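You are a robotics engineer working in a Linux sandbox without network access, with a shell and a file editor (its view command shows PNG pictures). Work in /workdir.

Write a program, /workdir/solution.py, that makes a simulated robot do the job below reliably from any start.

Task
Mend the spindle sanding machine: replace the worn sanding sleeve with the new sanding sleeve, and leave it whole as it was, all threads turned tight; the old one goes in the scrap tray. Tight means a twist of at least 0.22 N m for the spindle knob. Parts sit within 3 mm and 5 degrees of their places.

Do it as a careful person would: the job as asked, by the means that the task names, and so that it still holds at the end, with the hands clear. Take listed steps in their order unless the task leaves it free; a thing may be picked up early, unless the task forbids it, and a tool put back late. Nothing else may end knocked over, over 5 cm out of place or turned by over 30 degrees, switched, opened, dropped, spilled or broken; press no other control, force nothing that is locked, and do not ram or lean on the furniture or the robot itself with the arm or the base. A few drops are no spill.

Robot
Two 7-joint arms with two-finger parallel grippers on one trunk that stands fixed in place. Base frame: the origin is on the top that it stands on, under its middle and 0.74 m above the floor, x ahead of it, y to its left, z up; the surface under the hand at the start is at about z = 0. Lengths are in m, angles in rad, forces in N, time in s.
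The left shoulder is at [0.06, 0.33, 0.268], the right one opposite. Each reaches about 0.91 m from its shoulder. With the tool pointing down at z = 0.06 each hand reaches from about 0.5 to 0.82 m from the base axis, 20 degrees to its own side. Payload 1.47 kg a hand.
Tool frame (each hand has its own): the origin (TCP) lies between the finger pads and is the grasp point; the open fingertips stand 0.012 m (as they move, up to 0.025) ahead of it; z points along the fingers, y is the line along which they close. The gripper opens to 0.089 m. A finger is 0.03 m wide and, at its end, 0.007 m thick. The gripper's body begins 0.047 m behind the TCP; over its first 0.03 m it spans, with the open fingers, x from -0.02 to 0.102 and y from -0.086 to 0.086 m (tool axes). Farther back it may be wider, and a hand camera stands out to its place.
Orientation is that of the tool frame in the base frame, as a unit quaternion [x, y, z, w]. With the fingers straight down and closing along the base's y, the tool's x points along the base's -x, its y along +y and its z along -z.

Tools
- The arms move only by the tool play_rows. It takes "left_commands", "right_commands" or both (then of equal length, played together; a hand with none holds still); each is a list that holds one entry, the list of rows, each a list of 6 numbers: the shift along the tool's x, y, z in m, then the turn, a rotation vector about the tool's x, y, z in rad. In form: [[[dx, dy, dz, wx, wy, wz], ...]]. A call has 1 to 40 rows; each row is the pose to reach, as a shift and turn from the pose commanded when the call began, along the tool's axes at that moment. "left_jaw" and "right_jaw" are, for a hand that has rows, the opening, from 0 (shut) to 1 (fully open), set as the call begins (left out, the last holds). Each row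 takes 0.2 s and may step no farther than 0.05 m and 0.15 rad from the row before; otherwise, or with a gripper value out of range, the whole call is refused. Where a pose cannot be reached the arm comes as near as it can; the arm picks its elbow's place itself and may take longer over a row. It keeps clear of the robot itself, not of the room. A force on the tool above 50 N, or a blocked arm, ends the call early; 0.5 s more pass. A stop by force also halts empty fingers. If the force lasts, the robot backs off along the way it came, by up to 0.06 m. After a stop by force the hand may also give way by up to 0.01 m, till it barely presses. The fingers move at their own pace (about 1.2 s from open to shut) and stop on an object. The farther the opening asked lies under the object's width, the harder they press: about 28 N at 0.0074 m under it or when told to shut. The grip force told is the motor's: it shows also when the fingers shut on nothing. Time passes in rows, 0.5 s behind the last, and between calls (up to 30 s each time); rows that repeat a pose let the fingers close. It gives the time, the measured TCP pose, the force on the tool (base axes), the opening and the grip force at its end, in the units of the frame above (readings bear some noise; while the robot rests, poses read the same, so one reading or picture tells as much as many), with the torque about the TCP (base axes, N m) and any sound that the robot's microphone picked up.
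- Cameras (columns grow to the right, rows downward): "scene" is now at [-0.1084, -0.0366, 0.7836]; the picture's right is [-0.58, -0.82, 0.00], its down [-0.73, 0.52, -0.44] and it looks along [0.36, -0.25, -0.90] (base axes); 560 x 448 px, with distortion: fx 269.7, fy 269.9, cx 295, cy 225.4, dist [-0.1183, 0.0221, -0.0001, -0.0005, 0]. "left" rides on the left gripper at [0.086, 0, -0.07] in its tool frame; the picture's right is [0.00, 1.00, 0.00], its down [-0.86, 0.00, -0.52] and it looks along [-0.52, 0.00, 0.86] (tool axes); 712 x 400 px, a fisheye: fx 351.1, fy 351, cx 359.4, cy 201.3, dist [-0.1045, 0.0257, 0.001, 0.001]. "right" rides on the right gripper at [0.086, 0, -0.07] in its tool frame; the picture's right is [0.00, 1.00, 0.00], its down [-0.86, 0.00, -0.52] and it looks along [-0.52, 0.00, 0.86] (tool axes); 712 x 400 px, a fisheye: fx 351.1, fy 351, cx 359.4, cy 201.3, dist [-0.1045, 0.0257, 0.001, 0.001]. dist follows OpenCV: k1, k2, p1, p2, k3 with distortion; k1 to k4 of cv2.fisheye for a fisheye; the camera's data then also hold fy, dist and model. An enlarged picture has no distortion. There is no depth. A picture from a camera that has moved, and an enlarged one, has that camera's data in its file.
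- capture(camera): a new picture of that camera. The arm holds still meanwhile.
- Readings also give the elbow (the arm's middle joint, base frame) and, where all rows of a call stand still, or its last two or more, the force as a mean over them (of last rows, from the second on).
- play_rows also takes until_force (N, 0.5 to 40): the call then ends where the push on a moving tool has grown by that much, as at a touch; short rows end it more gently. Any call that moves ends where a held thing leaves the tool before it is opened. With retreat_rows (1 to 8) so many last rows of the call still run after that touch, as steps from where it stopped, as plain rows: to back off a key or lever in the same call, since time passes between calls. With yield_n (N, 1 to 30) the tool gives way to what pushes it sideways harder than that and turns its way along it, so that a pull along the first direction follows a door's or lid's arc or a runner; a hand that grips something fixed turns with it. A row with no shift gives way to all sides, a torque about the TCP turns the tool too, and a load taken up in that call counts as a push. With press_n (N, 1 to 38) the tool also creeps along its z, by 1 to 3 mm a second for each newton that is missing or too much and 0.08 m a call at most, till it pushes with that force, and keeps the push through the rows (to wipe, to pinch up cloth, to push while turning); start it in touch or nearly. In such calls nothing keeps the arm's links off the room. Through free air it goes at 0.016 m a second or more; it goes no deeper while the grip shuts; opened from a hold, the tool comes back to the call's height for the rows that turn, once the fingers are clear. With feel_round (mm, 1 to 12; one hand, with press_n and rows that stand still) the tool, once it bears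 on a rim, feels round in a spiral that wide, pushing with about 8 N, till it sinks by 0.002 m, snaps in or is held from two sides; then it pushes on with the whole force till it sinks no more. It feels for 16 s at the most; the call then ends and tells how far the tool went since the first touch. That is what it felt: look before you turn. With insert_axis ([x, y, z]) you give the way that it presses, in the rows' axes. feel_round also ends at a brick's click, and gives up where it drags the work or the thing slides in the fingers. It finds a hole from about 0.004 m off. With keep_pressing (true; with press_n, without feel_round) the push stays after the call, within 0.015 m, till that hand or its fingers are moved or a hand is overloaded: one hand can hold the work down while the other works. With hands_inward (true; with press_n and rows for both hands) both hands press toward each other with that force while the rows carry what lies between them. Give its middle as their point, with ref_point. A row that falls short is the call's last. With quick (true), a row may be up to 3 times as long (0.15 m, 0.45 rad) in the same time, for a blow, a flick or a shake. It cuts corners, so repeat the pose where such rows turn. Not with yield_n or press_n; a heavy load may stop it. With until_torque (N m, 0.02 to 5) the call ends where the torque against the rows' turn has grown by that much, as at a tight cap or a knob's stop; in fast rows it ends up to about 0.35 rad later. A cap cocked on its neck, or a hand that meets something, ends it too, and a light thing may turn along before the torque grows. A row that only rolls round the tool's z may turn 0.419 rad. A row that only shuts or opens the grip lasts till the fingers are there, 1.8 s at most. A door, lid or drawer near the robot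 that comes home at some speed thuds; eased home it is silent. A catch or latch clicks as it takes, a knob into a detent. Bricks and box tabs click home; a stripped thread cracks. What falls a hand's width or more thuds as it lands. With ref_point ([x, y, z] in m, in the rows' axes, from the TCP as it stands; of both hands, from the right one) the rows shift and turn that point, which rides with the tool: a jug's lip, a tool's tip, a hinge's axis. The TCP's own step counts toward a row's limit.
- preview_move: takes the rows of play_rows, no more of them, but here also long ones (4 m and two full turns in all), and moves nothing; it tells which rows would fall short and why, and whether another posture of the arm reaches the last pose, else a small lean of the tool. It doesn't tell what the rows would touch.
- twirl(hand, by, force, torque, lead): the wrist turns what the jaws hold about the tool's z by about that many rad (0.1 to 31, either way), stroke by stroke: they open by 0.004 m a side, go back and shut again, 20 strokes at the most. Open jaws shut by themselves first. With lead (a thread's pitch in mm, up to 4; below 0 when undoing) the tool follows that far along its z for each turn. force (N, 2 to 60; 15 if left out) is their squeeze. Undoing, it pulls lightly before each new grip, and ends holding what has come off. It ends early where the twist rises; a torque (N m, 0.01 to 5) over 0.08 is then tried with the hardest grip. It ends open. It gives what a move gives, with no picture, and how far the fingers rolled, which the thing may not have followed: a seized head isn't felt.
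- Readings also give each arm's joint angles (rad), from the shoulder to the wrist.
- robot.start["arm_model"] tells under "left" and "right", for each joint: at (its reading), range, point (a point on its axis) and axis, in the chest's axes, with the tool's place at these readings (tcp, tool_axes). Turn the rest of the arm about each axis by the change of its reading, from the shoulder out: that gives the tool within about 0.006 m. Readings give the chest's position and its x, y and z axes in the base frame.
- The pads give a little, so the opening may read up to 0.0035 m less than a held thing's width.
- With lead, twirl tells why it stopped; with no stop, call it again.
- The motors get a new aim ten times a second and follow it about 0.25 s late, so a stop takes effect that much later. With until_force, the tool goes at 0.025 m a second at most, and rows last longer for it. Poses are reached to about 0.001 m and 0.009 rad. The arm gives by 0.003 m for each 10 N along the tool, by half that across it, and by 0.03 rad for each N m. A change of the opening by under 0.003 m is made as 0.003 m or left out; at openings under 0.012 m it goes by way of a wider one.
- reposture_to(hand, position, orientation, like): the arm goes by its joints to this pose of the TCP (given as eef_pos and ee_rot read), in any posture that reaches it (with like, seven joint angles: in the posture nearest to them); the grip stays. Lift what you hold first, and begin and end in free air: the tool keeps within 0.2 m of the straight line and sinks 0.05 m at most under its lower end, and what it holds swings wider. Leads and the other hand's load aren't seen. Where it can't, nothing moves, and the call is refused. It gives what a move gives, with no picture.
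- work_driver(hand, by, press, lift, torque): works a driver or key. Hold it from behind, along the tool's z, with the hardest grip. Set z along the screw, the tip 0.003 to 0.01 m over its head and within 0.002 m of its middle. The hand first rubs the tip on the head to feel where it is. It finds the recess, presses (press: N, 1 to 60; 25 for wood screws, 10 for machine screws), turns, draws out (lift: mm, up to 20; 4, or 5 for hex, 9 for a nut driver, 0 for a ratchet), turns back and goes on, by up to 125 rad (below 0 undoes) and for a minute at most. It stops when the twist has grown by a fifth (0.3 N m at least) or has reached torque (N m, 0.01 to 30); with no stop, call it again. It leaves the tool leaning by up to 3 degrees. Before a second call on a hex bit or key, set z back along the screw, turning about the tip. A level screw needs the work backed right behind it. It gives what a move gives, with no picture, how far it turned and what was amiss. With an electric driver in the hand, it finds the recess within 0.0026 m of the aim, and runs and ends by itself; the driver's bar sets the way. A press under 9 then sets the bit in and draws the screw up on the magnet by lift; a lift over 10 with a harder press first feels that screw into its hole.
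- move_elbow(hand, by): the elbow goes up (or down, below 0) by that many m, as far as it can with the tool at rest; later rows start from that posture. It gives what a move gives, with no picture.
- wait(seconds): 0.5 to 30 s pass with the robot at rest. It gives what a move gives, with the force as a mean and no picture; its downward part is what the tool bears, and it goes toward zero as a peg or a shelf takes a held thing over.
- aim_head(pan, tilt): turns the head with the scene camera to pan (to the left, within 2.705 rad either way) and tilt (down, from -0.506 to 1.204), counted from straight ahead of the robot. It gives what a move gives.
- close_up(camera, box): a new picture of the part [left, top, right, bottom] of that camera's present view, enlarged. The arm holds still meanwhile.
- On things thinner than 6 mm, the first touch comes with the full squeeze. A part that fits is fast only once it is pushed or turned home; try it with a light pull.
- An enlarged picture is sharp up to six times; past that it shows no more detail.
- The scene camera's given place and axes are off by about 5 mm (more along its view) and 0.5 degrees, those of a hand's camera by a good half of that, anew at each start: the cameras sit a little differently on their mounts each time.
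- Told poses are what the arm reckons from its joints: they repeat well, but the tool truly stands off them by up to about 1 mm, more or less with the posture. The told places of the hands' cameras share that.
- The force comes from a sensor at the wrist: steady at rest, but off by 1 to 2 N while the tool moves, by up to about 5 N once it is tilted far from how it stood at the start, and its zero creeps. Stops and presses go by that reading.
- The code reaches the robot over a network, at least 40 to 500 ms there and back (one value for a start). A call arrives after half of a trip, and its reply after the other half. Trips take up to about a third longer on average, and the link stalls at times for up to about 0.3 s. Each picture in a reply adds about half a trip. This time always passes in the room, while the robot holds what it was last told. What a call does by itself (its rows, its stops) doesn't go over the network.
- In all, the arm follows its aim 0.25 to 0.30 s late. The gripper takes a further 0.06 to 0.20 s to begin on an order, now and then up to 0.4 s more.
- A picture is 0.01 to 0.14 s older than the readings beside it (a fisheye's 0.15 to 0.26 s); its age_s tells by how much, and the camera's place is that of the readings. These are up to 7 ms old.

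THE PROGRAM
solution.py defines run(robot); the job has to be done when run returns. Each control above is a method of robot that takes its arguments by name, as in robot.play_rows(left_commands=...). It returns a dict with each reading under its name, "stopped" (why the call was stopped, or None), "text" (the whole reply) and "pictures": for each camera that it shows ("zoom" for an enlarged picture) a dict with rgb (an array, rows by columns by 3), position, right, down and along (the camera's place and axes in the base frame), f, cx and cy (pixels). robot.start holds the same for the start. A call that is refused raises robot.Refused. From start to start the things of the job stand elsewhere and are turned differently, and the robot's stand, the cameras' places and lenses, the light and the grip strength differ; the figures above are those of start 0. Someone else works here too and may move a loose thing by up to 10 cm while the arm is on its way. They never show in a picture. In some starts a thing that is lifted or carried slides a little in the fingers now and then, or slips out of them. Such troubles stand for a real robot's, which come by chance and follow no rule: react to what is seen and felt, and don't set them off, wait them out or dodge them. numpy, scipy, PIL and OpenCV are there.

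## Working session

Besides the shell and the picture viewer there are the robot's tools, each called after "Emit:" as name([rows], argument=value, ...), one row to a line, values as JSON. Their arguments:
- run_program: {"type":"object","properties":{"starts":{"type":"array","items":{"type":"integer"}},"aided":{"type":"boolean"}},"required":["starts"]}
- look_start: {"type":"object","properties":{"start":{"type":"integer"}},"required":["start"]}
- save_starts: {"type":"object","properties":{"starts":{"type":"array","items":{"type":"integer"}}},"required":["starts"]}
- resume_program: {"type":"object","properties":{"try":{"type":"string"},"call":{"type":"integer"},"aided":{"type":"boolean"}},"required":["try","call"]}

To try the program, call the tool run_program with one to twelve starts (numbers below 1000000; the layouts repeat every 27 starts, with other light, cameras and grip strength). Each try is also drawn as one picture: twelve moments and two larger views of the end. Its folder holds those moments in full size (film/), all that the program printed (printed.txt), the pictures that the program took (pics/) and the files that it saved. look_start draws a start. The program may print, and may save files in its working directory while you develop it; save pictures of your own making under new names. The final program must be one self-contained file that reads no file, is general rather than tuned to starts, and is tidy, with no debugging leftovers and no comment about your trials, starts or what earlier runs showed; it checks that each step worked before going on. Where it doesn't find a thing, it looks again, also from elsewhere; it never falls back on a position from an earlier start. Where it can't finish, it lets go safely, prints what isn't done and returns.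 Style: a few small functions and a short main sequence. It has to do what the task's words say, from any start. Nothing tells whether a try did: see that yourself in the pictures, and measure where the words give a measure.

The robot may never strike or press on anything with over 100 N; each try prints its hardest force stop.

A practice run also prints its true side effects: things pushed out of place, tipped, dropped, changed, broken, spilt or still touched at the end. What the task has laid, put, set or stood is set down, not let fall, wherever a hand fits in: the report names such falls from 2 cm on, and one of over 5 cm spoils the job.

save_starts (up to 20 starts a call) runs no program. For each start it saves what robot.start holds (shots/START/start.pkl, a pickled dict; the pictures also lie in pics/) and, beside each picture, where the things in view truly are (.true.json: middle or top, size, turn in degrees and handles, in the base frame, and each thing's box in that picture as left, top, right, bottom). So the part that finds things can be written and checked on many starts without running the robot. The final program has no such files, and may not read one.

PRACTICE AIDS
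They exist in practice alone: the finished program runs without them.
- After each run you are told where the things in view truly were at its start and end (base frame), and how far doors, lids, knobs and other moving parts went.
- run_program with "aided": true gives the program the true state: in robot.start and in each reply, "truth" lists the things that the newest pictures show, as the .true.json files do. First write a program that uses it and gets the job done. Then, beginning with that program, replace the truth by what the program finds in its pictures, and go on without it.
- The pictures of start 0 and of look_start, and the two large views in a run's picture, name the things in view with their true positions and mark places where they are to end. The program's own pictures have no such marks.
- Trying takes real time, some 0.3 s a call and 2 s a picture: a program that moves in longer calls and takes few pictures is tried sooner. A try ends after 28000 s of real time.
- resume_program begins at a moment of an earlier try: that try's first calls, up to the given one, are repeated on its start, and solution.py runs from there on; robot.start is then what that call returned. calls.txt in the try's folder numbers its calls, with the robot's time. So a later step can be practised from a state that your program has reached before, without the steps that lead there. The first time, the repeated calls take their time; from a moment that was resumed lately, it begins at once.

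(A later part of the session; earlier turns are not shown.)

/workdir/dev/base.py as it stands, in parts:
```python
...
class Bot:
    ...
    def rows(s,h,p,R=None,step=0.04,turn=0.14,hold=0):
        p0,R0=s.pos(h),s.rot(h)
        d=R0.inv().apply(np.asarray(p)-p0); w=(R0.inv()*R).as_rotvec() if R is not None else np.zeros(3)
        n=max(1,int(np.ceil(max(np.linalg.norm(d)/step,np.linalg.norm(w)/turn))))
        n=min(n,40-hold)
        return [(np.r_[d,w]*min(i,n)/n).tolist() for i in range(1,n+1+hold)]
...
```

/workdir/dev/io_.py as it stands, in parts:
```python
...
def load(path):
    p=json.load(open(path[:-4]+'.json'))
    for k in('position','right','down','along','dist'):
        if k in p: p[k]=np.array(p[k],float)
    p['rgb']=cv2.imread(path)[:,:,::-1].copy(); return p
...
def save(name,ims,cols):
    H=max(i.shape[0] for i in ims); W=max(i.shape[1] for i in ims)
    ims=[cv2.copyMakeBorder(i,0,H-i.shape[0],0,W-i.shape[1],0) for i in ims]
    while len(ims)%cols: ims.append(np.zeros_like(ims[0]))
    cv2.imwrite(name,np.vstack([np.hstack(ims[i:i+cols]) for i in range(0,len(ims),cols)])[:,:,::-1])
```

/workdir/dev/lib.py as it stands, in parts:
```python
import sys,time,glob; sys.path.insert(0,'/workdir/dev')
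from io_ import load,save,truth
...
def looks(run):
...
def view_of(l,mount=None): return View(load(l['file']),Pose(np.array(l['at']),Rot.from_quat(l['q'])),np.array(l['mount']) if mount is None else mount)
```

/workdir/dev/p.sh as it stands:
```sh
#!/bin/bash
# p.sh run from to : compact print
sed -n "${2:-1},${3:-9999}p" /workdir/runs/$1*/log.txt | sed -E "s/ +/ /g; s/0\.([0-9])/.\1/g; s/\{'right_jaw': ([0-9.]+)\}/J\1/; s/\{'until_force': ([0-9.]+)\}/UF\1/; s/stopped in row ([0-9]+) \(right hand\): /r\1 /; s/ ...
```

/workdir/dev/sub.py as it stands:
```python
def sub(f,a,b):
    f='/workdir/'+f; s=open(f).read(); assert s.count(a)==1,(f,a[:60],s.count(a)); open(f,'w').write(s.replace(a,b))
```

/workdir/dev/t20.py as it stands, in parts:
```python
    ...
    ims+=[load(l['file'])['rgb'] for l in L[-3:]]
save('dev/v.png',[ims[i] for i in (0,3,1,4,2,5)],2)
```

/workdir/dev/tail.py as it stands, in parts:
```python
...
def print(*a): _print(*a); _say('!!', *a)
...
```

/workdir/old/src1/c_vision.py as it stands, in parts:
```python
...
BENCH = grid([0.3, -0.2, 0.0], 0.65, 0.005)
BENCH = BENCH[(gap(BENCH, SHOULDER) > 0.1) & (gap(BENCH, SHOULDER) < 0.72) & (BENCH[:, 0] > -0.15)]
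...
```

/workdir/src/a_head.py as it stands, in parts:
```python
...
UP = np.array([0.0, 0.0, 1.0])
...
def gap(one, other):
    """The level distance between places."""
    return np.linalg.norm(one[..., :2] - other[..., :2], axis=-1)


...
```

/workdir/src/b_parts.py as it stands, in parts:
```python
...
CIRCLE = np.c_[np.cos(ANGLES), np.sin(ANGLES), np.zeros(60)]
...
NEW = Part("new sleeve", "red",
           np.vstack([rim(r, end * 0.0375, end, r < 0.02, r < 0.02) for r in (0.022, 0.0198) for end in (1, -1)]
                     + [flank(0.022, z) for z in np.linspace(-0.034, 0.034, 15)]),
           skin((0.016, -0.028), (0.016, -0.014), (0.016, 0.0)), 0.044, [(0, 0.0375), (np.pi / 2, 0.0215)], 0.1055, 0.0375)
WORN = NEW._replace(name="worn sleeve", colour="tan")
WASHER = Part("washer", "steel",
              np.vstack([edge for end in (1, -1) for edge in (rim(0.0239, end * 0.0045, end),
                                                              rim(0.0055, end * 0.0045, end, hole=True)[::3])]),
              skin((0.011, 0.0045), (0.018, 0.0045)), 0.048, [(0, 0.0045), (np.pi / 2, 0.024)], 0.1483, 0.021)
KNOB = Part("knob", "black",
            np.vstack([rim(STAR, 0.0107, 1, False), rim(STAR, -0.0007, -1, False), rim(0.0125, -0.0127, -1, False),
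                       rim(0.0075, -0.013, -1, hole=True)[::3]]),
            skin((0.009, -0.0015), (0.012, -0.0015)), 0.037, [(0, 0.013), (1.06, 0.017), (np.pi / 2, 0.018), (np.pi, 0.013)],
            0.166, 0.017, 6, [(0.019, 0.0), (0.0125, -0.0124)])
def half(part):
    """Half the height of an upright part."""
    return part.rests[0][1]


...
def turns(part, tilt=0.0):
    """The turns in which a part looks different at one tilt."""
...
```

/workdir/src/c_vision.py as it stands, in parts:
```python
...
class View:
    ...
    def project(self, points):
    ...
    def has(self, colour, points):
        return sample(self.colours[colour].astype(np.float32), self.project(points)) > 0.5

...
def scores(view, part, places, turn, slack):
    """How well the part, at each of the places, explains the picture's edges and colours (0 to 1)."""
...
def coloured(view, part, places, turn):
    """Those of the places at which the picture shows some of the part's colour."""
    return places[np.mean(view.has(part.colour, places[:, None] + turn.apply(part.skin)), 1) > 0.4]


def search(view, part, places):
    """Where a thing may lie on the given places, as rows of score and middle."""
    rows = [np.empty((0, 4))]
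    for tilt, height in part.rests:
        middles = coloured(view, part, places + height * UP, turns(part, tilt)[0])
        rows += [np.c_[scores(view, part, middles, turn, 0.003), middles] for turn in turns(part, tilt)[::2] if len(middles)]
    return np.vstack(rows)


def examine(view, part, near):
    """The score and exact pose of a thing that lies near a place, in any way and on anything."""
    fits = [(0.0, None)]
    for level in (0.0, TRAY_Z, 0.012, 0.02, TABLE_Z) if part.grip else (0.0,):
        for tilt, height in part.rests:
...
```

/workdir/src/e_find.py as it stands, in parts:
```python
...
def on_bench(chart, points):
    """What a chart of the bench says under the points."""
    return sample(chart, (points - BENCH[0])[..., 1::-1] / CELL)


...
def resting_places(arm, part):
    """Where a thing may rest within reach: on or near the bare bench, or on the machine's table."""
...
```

```bash
cd /workdir; W=175 dev/p.sh 041 | grep -vE 'close_up|preview every|capture' | head -95 | cut -c1-150
```

```text
 #1 wait0 {'seconds': .5} t=196.2 p=[ .2402 -.1957 .2067] yaw=2.131 z=[0. 0.] F=[.1, -.2, -.4] T=.01 w=.0364 
 #2 play3 t=197.8 p=[ .2409 -.1955 .2605] yaw=2.131 z=[0. 0.] F=[.2, -.1, -.5] T=.01 w=.0364 
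 #3 play11 t=201.0 p=[ .3143 -.0055 .2599] yaw=.911 z=[-.006 .004] F=[.0, -.2, -.6] T=.02 w=.0364 
 #4 play4 J1.0 t=202.8 p=[ .3434 -.029 .2603] yaw=.909 z=[.091 .127] F=[.0, .0, -.1] T=.01 w=.0888 ['heard: thud, thud']
 #5 wait0 {'seconds': 2} t=205.8 p=[ .3433 -.0289 .2603] yaw=.907 z=[.092 .125] F=[.1, -.1, -.3] T=.01 w=.0888 
 #6 play3 t=207.4 p=[ .3429 -.0287 .3003] yaw=.907 z=[.002 .001] F=[.1, -.2, -.2] T=.02 w=.0888 
!! drop knob [ .313 -.005] ([.248, .176, .018], 90)
== fetch knob t=207.4
 STATE {"n": 7, "mount": [-.0001726761999934741, -.001959428654399468, -.007594568632893533, -.0003554616308748593, -.0008327981203102565], "known": {
== pick_up knob t=207.4
 #8 play2 t=209.6 p=[ .313 -.005 .2992] yaw=.907 z=[.002 .001] F=[.1, -.3, -.3] T=.01 w=.0888 
 * examine knob .00 (.0s)
 * search knob n=276102 [ .6869 .33 -.285 .086 ] (15.3s)
 #12 play11 t=229.8 p=[ .33 -.285 .2997] yaw=-.360 z=[-.001 .004] F=[.0, .1, -.1] T=.02 w=.0888 
 * examine knob .03 [ .3288 -.2871 .018 ] tilt=90 hd=1.59 (.1s)
 #15 play2 t=232.7 p=[ .3304 -.3203 .2997] yaw=-.483 z=[-.001 .002] F=[.2, -.1, -.1] T=.02 w=.0888 
 * examine knob .00 [ .3287 -.2933 .022 ] tilt=90 hd=1.50 (.1s)
 #18 play16 t=238.5 p=[ .435 -.4201 .3 ] yaw=-2.327 z=[-.002 .004] F=[.3, -.1, -.1] T=.01 w=.0888 
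 * examine knob .30 [ .4353 -.3919 .018 ] tilt=90 hd=.29 (2.6s)
 #21 play21 t=247.7 p=[ .3317 -.2604 .3793] yaw=.251 z=[ .002 -.004] F=[.2, -.1, .1] T=.02 w=.0888 
 * search knob n=103948 [ .7237 -.165 -.065 .018 ] (5.5s)
 #23 play16 t=257.3 p=[-.0132 -.0385 .3152] yaw=.116 z=[-.004 -.002] F=[.0, -.6, .0] T=.01 w=.0888 ["right hand out of reach, approached as far as the
 * examine knob .21 [-.1448 -.1094 .085 ] tilt=61 hd=-2.54 (.2s)
 #26 play4 t=26.2 p=[-.0128 -.0386 .3156] yaw=.116 z=[-.004 -.002] F=[.3, -.1, .0] T=.01 w=.0888 ["right hand out of reach, approached as far as the a
 * examine knob .00 (.0s)
 #29 play4 t=262.8 p=[-.0128 -.0386 .3156] yaw=.116 z=[-.004 -.002] F=[.2, -.3, .0] T=.01 w=.0888 ["right hand out of reach, approached as far as the 
 * examine knob .08 [-.1209 -.1229 .086 ] tilt=90 hd=-.30 (.1s)
 #32 play10 t=267.5 p=[.2761 .0068 .3804] yaw=.999 z=[-.001 .002] F=[.2, .0, .0] T=.01 w=.0888 
 * search knob n=276154 [ .7593 .3 -.615 .018 ] (14.8s)
 #34 play20 t=287.7 p=[ .2994 -.6149 .2996] yaw=-.874 z=[.003 .005] F=[.3, -.1, .0] T=.01 w=.0888 
 * examine knob .00 (.0s)
 #37 play6 t=291.3 p=[ .3043 -.5744 .299 ] yaw=-.263 z=[0. 0.] F=[.4, -.4, -.1] T=.0 w=.0888 
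 * examine knob .00 (.0s)
 #40 play12 t=296.1 p=[ .2999 -.6505 .2996] yaw=1.165 z=[-.001 .002] F=[.1, -.2, .0] T=.01 w=.0888 
 * examine knob .18 [ .3297 -.6806 .086 ] tilt=90 hd=3.13 (.3s)
 #43 play16 t=302.1 p=[ .274 -.5099 .3801] yaw=-.696 z=[ .002 -.005] F=[.4, -.3, .0] T=.01 w=.0888 
 * search knob n=196496 [ .6403 -.16 -.65 .018 ] (1.3s)
 #45 play9 t=315.6 p=[ .2945 -.3455 .2994] yaw=-1.632 z=[ .001 -.001] F=[.3, -.2, .1] T=.02 w=.0888 
 * examine knob .21 [ .2716 -.3252 .085 ] tilt=61 hd=2.45 (.2s)
 #48 play20 t=322.2 p=[.2498 .1701 .3001] yaw=.685 z=[-.003 .001] F=[.5, -.2, .2] T=.01 w=.0888 
 * examine knob .53 [.2523 .1783 .038 ] tilt=90 hd=.68 (1.6s)
 #52 play14 t=329.5 p=[.2592 .1709 .3001] yaw=-.889 z=[.001 .002] F=[.3, -.3, .1] T=.02 w=.0888 
 #53 play39 {'until_force': 8, 'right_jaw': .66} t=338.3 p=[.2588 .1706 .1106] yaw=-.889 z=[.001 .002] F=[.4, -.3, .1] T=.01 w=.0588 
 * examine knob .67 [.2472 .1762 .018 ] tilt=90 hd=.68 (3.3s)
 #56 play2 J.66 t=344.4 p=[.2539 .1687 .1106] yaw=-.889 z=[.001 .002] F=[.3, -.4, .1] T=.01 w=.0588 
 #57 play19 UF8 t=349.2 p=[.2538 .1688 .0272] yaw=-.898 z=[-.004 -.003] F=[.9, .7, 2.7] T=-.02 w=.0588 
 #58 play1 J.0 t=351.6 p=[.2539 .1685 .0259] yaw=-.898 z=[ .003 -.004] F=[.1, -.1, .6] T=.01 w=.0415 
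== stand_up knob t=351.6
 #59 play7 t=354.2 p=[.2531 .1685 .2602] yaw=-.898 z=[ .003 -.004] F=[.5, -.3, -.4] T=.01 w=.0415 
 #60 play23 t=359.8 p=[ .442 -.5006 .2593] yaw=-2.435 z=[-.003 .003] F=[.5, -.4, -.4] T=.01 w=.0415 
 #61 play5 t=361.8 p=[ .36 -.5896 .2588] yaw=-2.717 z=[-.003 -.003] F=[.4, -.2, -.3] T=.01 w=.0415 
 #64 play11 t=366.2 p=[ .3607 -.5901 .2598] yaw=-2.719 z=[-.863 -.395] F=[.5, .1, -1.0] T=-.01 w=.0415 
 #65 play40 UF8 t=375.7 p=[ .3606 -.5896 .0545] yaw=-2.724 z=[-.863 -.394] F=[.4, .1, -.9] T=.0 w=.0415 
 #66 play23 UF4 t=379.9 p=[ .3604 -.5895 .0276] yaw=-2.724 z=[-.863 -.394] F=[.6, .2, -.1] T=-.01 w=.0415 STOP r16 force
 #67 play1 J.66 t=381.5 p=[ .3603 -.5895 .0276] yaw=-2.724 z=[-.863 -.394] F=[.5, .0, -.6] T=-.01 w=.0588 
 #68 play5 t=383.6 p=[ .4203 -.5619 .0495] yaw=-2.719 z=[-.863 -.395] F=[.5, .0, -.6] T=-.02 w=.0588 
== pick_up knob t=383.6
 #69 play11 t=386.8 p=[ .4211 -.5631 .3002] yaw=-2.719 z=[-.001 .004] F=[.1, -.2, -.1] T=.01 w=.0588 
 #70 play23 t=392.4 p=[ .3659 -.5886 .3001] yaw=.084 z=[-.002 -0. ] F=[.3, -.2, -.1] T=.02 w=.0588 
 #71 play3 t=394.0 p=[ .361 -.5898 .2999] yaw=.332 z=[-.002 -0. ] F=[.2, -.3, -.5] T=.01 w=.0588 
 * examine knob .70 [ .3642 -.5874 .013 ] tilt=0 hd=-.03 (3.9s)
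 #75 play4 t=401.6 p=[ .3637 -.5875 .3001] yaw=-.030 z=[-.002 0. ] F=[.4, -.4, -.1] T=.01 w=.0588 
 #76 play40 {'until_force': 8, 'right_jaw': .66} t=411.0 p=[ .3642 -.5875 .0952] yaw=-.030 z=[-.002 0. ] F=[.4, -.3, -.2] T=.02 w=.0588 
 * examine knob .67 [ .3641 -.5867 .013 ] tilt=0 hd=-.04 (3.8s)
 #79 play2 J.66 t=417.6 p=[ .3642 -.5863 .0953] yaw=-.038 z=[-.002 0. ] F=[.3, -.2, -.3] T=.01 w=.0588 
 #80 play15 UF8 t=421.7 p=[ .3639 -.5867 .0301] yaw=-.038 z=[-.002 0. ] F=[.5, -.1, -.4] T=.01 w=.0588 
 #81 play1 J.0 t=423.5 p=[ .364 -.5867 .0302] yaw=-.038 z=[-.002 0. ] F=[.4, -.1, -.1] T=.02 w=.0364 
!! fetched True 216
 #82 play7 t=425.9 p=[ .3638 -.5871 .2604] yaw=-.038 z=[-.002 0. ] F=[.2, -.2, -.7] T=.01 w=.0364 
 * in_hand knob .82 [ .3647 -.5872 .2435] tilt=0 hd=-.04 rel=[ .9 0. -.1] tip=[-0. -0.] (.0s)
!! in hand .82 HELD [ 1.2 -.1 .4]/0 new [.1
 #84 play17 t=431.1 p=[ .3147 -.0517 .2607] yaw=.827 z=[ .001 -.002] F=[.3, -.1, -.7] T=.0 w=.0364 
 #85 play4 J1.0 t=433.0 p=[ .2681 -.0079 .2608] yaw=.828 z=[-.055 -.059] F=[.1, .3, -.6] T=.02 w=.0888 ['heard: thud']
 #86 wait0 {'seconds': 2} t=435.9 p=[ .2684 -.0083 .2608] yaw=.828 z=[-.056 -.062] F=[.2, -.2, -.3] T=.01 w=.0888 
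 #87 play2 t=437.4 p=[ .2673 -.0083 .3011] yaw=.827 z=[.002 .005] F=[.4, -.3, -.6] T=.0 w=.0888 
!! drop knob [ .316 -.052] ([.362, -.13, .013], 180)
== fetch knob t=437.4
 STATE {"n": 88, "mount": [-.0001726761999934741, -.001959428654399468, -.007594568632893533, -.0003554616308748593, -.0008327981203102565], "known": 
== pick_up knob t=437.4
 #89 play6 t=44.3 p=[ .3155 -.0521 .3001] yaw=1.358 z=[.006 .002] F=[.1, -.4, .0] T=.0 w=.0888 
 * examine knob .00 (.0s)
 * search knob n=346113 [ .5971 .595 -.645 .017 ] (19.5s)
 #93 play23 t=466.8 p=[ .5943 -.6452 .2996] yaw=1.562 z=[-.003 0. ] F=[.8, -.3, .0] T=.01 w=.0888 
 * examine knob .24 [ .6263 -.6701 .085 ] tilt=61 hd=-.71 (.4s)
 #96 play3 t=47.2 p=[ .6275 -.6718 .2991] yaw=1.554 z=[-.001 -.004] F=[.6, -.2, -.4] T=.02 w=.0888 ['right hand out of reach, approached as far as the
 * examine knob .38 [ .672 -.709 .021] tilt=61 hd=-.69 (5.4s)
 #99 play22 t=482.6 p=[ .3606 -.1244 .3023] yaw=-.450 z=[.003 .005] F=[.5, -.4, -.4] T=.02 w=.0888 
 * examine knob .59 [ .361 -.1297 .013 ] tilt=180 hd=-2.43 (2.8s)
 #103 play10 t=49.2 p=[ .3615 -.1293 .3022] yaw=.711 z=[.002 .005] F=[.5, -.4, -.3] T=.01 w=.0888 
 #104 play40 {'until_force': 8, 'right_jaw': .66} t=499.9 p=[ .362 -.1279 .0931] yaw=.709 z=[.002 .005] F=[.4, -.3, -.4] T=.0 w=.0588 
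 * examine knob .63 [ .3619 -.1302 .013 ] tilt=180 hd=-2.42 (3.9s)
 #107 play2 J.66 t=506.7 p=[ .3629 -.1285 .0928] yaw=.719 z=[.002 .005] F=[.4, -.3, -.2] T=.01 w=.0588 
 #108 play15 UF8 t=508.2 p=[ .3629 -.1284 .0891] yaw=.719 z=[.002 .005] F=[.1, -1.0, 1.4] T=.03 w=.0592 STOP r3 force
!! Mishap: the hand did not get through to its place.
== let_go t=508.2
```

View /workdir/runs/041_start1/film.png

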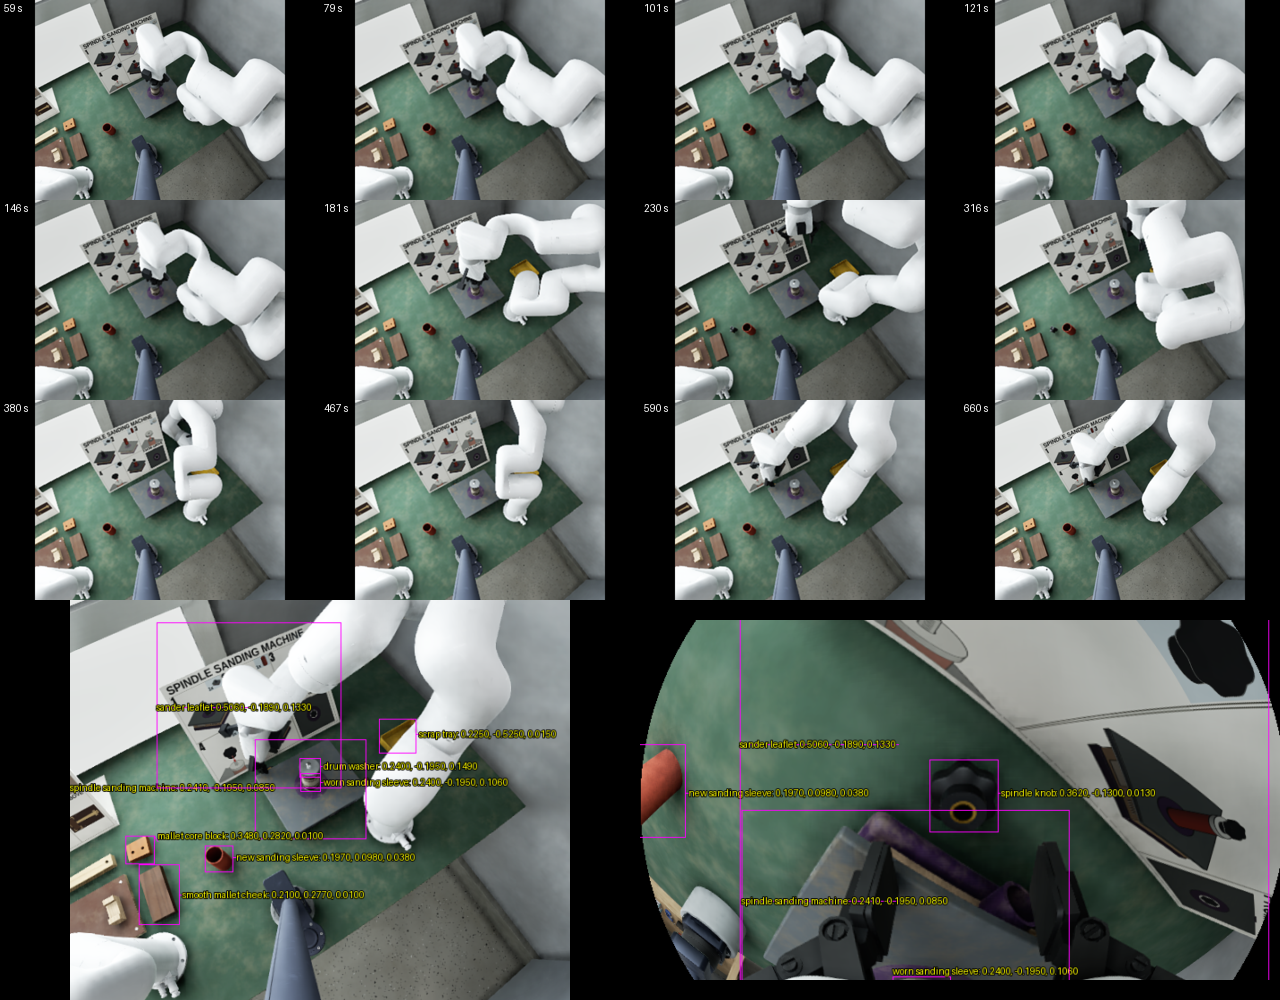

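```bash
cd /workdir; cat > dev/t21.py <<'EOF'
exec(open('dev/lib.py').read())
import pickle
KEY={'knob':KNOB,'washer':WASHER,'new':NEW,'worn':WORN}
def T(l,k): return ([t for t in l['truth'] if k in t['name']] or [None])[0]
class A: pass
def peaks(rows,n=6):
    out=[]
    while len(rows) and len(out)<n:
        b=rows[np.argmax(rows[:,0])]; out.append(b); rows=rows[gap(rows[:,1:],b[1:])>0.03]
    return out
tot={}
for run,mach in (('032',(.24,-.195)),('033',None),('034',None),('035',None),('041',(.24,-.195))):
    L=[l for l in looks(run).values() if not l.get('zoom')]; arm=A(); arm.bare=np.zeros((261,261),np.float32)
    arm.known={'machine':np.array([t for l in L for t in [T(l,'machine')] if t][0]['centre'])}
    if run=='041': arm.bare[:]=np.load('runs/037_start1/bare21.npy')
    for i,l in enumerate(L):
        v=view_of(l); arm.bare[v.has('green',BENCH).reshape(261,261)]=1
        if l['at'][2]<.29 or l['held'] or (run=='041' and i%2): continue
        for k,part in KEY.items():
            t=T(l,k)
            if not t or gap(np.array(t['centre']),arm.known['machine'])<.02 or (run=='041' and k!='knob') or k not in sys.argv[1]: continue
            c=np.array(t['centre']); u=v.project(c)
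            if not v.has(part.colour,c+CIRCLE[::10]*.008).mean()>.3 or not (10<u[1]<390): continue
            t0=time.time(); rows=search(v,part,resting_places(arm,part)); rows[:,0]+=0.1*on_bench(arm.bare,rows[:,1:]); P=peaks(rows)
            r=[j for j,p in enumerate(P) if gap(p[1:],c)<.025]; tot.setdefault(k,[]).append(r[0] if r else 9)
            if not r or r[0]>0: print(run,l['n'],k,'rank',r[:1],f"d={gap(c,v.tool.at):.2f} {time.time()-t0:.0f}s",f"{P[r[0]][0]:.2f}" if r else '',' '.join(f"{p[0]:.2f}@{v.project(p[1:]).round().astype(int)}" for p in P[:2]))
print(tot)
EOF
python3 - <<'EOF'
import sys; sys.path.insert(0,'/workdir/dev')
from sub import sub
sub('src/c_vision.py','''        middles = coloured(view, part, places + height * UP, turns(part, tilt)[0])
        rows += [np.c_[scores(view, part, middles, turn, 0.003), middles] for turn in turns(part, tilt)[::2] if len(middles)]
    return np.vstack(rows)''','''        middles = coloured(view, part, places + height * UP, turns(part, tilt)[0])
        if len(middles):
            around = middles[:, None] + CIRCLE[::3] * (np.hypot(part.width / 2, half(part)) + 0.01)
            apart = np.mean(view.has("green", around), 1) - np.mean(view.has(part.colour, around), 1) * (part is KNOB)
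            middles, apart = middles[apart > -0.2], apart[apart > -0.2]
        if len(middles):
            fits = np.max([scores(view, part, middles, turn, 0.003) for turn in turns(part, tilt)[::2]], 0)
            rows.append(np.c_[fits + 0.3 * (apart - 0.5), middles])
    return np.vstack(rows)''')
EOF
timeout 550 python3 dev/t21.py knob,washer,new,worn
```

```text
032 5 knob rank [] d=0.40 3s  0.55@[215 280] 0.53@[214 279]
032 8 washer rank [] d=0.08 3s  0.66@[248 211] 0.64@[477 362]
032 10 washer rank [3] d=0.08 2s 0.66 0.74@[401 346] 0.73@[395 308]
032 11 washer rank [] d=0.02 3s  0.96@[326 333] 0.94@[323 372]
032 13 washer rank [] d=0.23 3s  0.67@[178  18] 0.63@[296 162]
032 14 washer rank [] d=0.26 3s  0.72@[518 324] 0.68@[521 331]
032 17 knob rank [] d=0.54 2s  0.65@[428  42] 0.56@[228 271]
032 17 washer rank [] d=0.15 3s  0.89@[340  27] 0.87@[308  21]
032 18 washer rank [] d=0.13 4s  0.74@[518 323] 0.74@[501 278]
032 19 knob rank [] d=0.79 2s  0.65@[249 175] 0.57@[238 167]
032 19 washer rank [] d=0.39 3s  0.78@[204 106] 0.74@[219  89]
033 5 knob rank [1] d=0.29 2s 0.60 0.64@[205 271] 0.60@[139  12]
033 5 new rank [2] d=0.51 0s 0.50 0.63@[ 99 274] 0.51@[ 92 275]
033 8 knob rank [1] d=0.12 3s 0.68 0.79@[341 331] 0.68@[433  21]
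033 8 washer rank [2] d=0.05 2s 0.70 0.85@[343 336] 0.77@[343 346]
033 11 washer rank [] d=0.34 3s  0.68@[524 322] 0.67@[523 331]
033 13 knob rank [1] d=0.42 3s 0.59 0.65@[561  12] 0.59@[582 245]
033 13 washer rank [] d=0.27 3s  0.79@[414 224] 0.76@[405 197]
033 14 washer rank [] d=0.08 3s  0.78@[195  62] 0.78@[147  92]
033 14 worn rank [] d=0.29 4s  0.49@[141 192] 0.48@[173 164]
033 17 washer rank [2] d=0.02 2s 0.74 0.81@[384 297] 0.74@[385 308]
033 18 washer rank [] d=0.25 3s  0.80@[527 331] 0.78@[525 325]
033 19 worn rank [] d=0.49 4s  0.53@[340 321] 0.52@[343 299]
034 8 washer rank [] d=0.14 2s  0.70@[474 316] 0.69@[483 348]
034 11 washer rank [] d=0.18 2s  0.82@[149  13] 0.78@[125  21]
034 13 knob rank [] d=0.43 2s  0.55@[362 101] 0.47@[615  31]
034 13 washer rank [] d=0.29 3s  0.79@[392 329] 0.77@[394 347]
034 13 worn rank [5] d=0.32 2s 0.57 0.61@[374 333] 0.59@[373 343]
034 17 washer rank [4] d=0.03 2s 0.69 0.95@[408  23] 0.79@[387 296]
034 18 knob rank [2] d=0.43 2s 0.52 0.59@[508 270] 0.53@[577 233]
034 18 washer rank [] d=0.27 4s  0.74@[511 280] 0.72@[534 333]
034 19 washer rank [5] d=0.25 2s 0.60 0.65@[113 204] 0.62@[142 158]
035 8 knob rank [] d=0.38 3s  0.61@[658 139] 0.57@[633 140]
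035 10 washer rank [5] d=0.09 2s 0.60 0.72@[392 310] 0.71@[398 346]
035 11 knob rank [1] d=0.48 3s 0.54 0.78@[267 119] 0.54@[349 362]
035 11 washer rank [] d=0.14 3s  0.79@[293 375] 0.77@[291 387]
035 13 knob rank [1] d=0.47 2s 0.63 0.81@[507 100] 0.63@[421 354]
035 13 washer rank [2] d=0.23 3s 0.62 0.64@[187 150] 0.62@[327 373]
035 14 knob rank [] d=0.40 3s  0.69@[502 286] 0.55@[505  65]
035 14 washer rank [] d=0.22 3s  0.63@[403 361] 0.63@[402 352]
035 17 new rank [4] d=0.17 0s 0.32 0.55@[209 121] 0.51@[216 144]
035 18 knob rank [1] d=0.47 3s 0.66 0.82@[402  80] 0.66@[428 319]
035 18 washer rank [3] d=0.17 4s 0.71 0.74@[506 300] 0.73@[534 327]
035 19 washer rank [3] d=0.35 3s 0.68 0.74@[184 190] 0.74@[178 196]
035 19 new rank [2] d=0.40 0s 0.39 0.49@[173 270] 0.40@[173 281]
{'knob': [9, 9, 9, 1, 0, 1, 0, 0, 1, 0, 0, 0, 0, 0, 0, 0, 0, 0, 9, 0, 0, 2, 0, 0, 0, 9, 0, 1, 1, 9, 0, 1, 0, 0, 0, 0, 0, 0, 0, 0, 0, 0], 'new': [0, 0, 0, 0, 0, 0, 0, 2, 0, 0, 0, 0, 0, 0, 0, 0, 0, 0, 0, 0, 0, 0, 0, 0, 0, 0, 0, 0, 0, 0, 0, 0, 0, 0, 4, 0, 2], 'washer': [9, 3, 9, 9, 9, 9, 9, 9, 2, 0, 9, 9, 9, 2, 9, 0, 9, 0, 9, 9, 0, 4, 9, 5, 0, 5, 9, 2, 9, 0, 3, 3], 'worn': [0, 0, 0, 0, 0, 0, 0, 9, 0, 0, 9, 0, 5, 0, 0, 0, 0, 0, 0, 0, 0, 0]}
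```

```bash
cd /workdir; cat > dev/t22.py <<'EOF'
exec(open('dev/t21.py').read().split('tot={}')[0])
ims=[]
for run,n,k in (('032',11,'washer'),('033',14,'washer'),('035',14,'knob'),('033',14,'worn')):
    L=list(looks(run).values()); arm=A(); arm.bare=np.zeros((261,261),np.float32); part=KEY[k]
    arm.known={'machine':np.array([t for l in L for t in [T(l,'machine')] if t][0]['centre'])}
    for l in L:
        v=view_of(l); arm.bare[v.has('green',BENCH).reshape(261,261)]=1
        if l['n']==n: break
    P=peaks(search(v,part,resting_places(arm,part)),5); print(k,[(round(p[0],2),round(p[3],3),round(float(on_bench(arm.bare,p[None,1:])[0]))) for p in P])
    im=v.picture['rgb'].copy(); im[v.colours[part.colour]]=im[v.colours[part.colour]]*.75+np.array([0,0,60])
    for j,p in enumerate(P): u=tuple(v.project(p[1:]).astype(int).tolist()); cv2.circle(im,u,14,(255,0,0),1); cv2.putText(im,str(j),u,0,.5,(255,255,0))
    cv2.circle(im,tuple(v.project(np.array(T(l,k)['centre'])).astype(int).tolist()),25,(0,255,0),1); ims.append(im)
save('dev/v.png',ims,2)
EOF
python3 dev/t22.py
```

```text
washer [(np.float64(0.86), np.float64(0.024), 1), (np.float64(0.84), np.float64(0.024), 1), (np.float64(0.84), np.float64(0.024), 1), (np.float64(0.82), np.float64(0.024), 1), (np.float64(0.81), np.float64(0.024), 1)]
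washer [(np.float64(0.71), np.float64(0.073), 0), (np.float64(0.68), np.float64(0.024), 1), (np.float64(0.68), np.float64(0.024), 1), (np.float64(0.67), np.float64(0.024), 1), (np.float64(0.67), np.float64(0.024), 1)]
knob [(np.float64(0.59), np.float64(0.086), 1), (np.float64(0.46), np.float64(0.017), 0), (np.float64(0.45), np.float64(0.085), 1), (np.float64(0.45), np.float64(0.017), 0), (np.float64(0.43), np.float64(0.017), 0)]
worn [(np.float64(0.42), np.float64(0.022), 0), (np.float64(0.39), np.float64(0.022), 0), (np.float64(0.39), np.float64(0.022), 1), (np.float64(0.39), np.float64(0.022), 0), (np.float64(0.38), np.float64(0.022), 1)]
```

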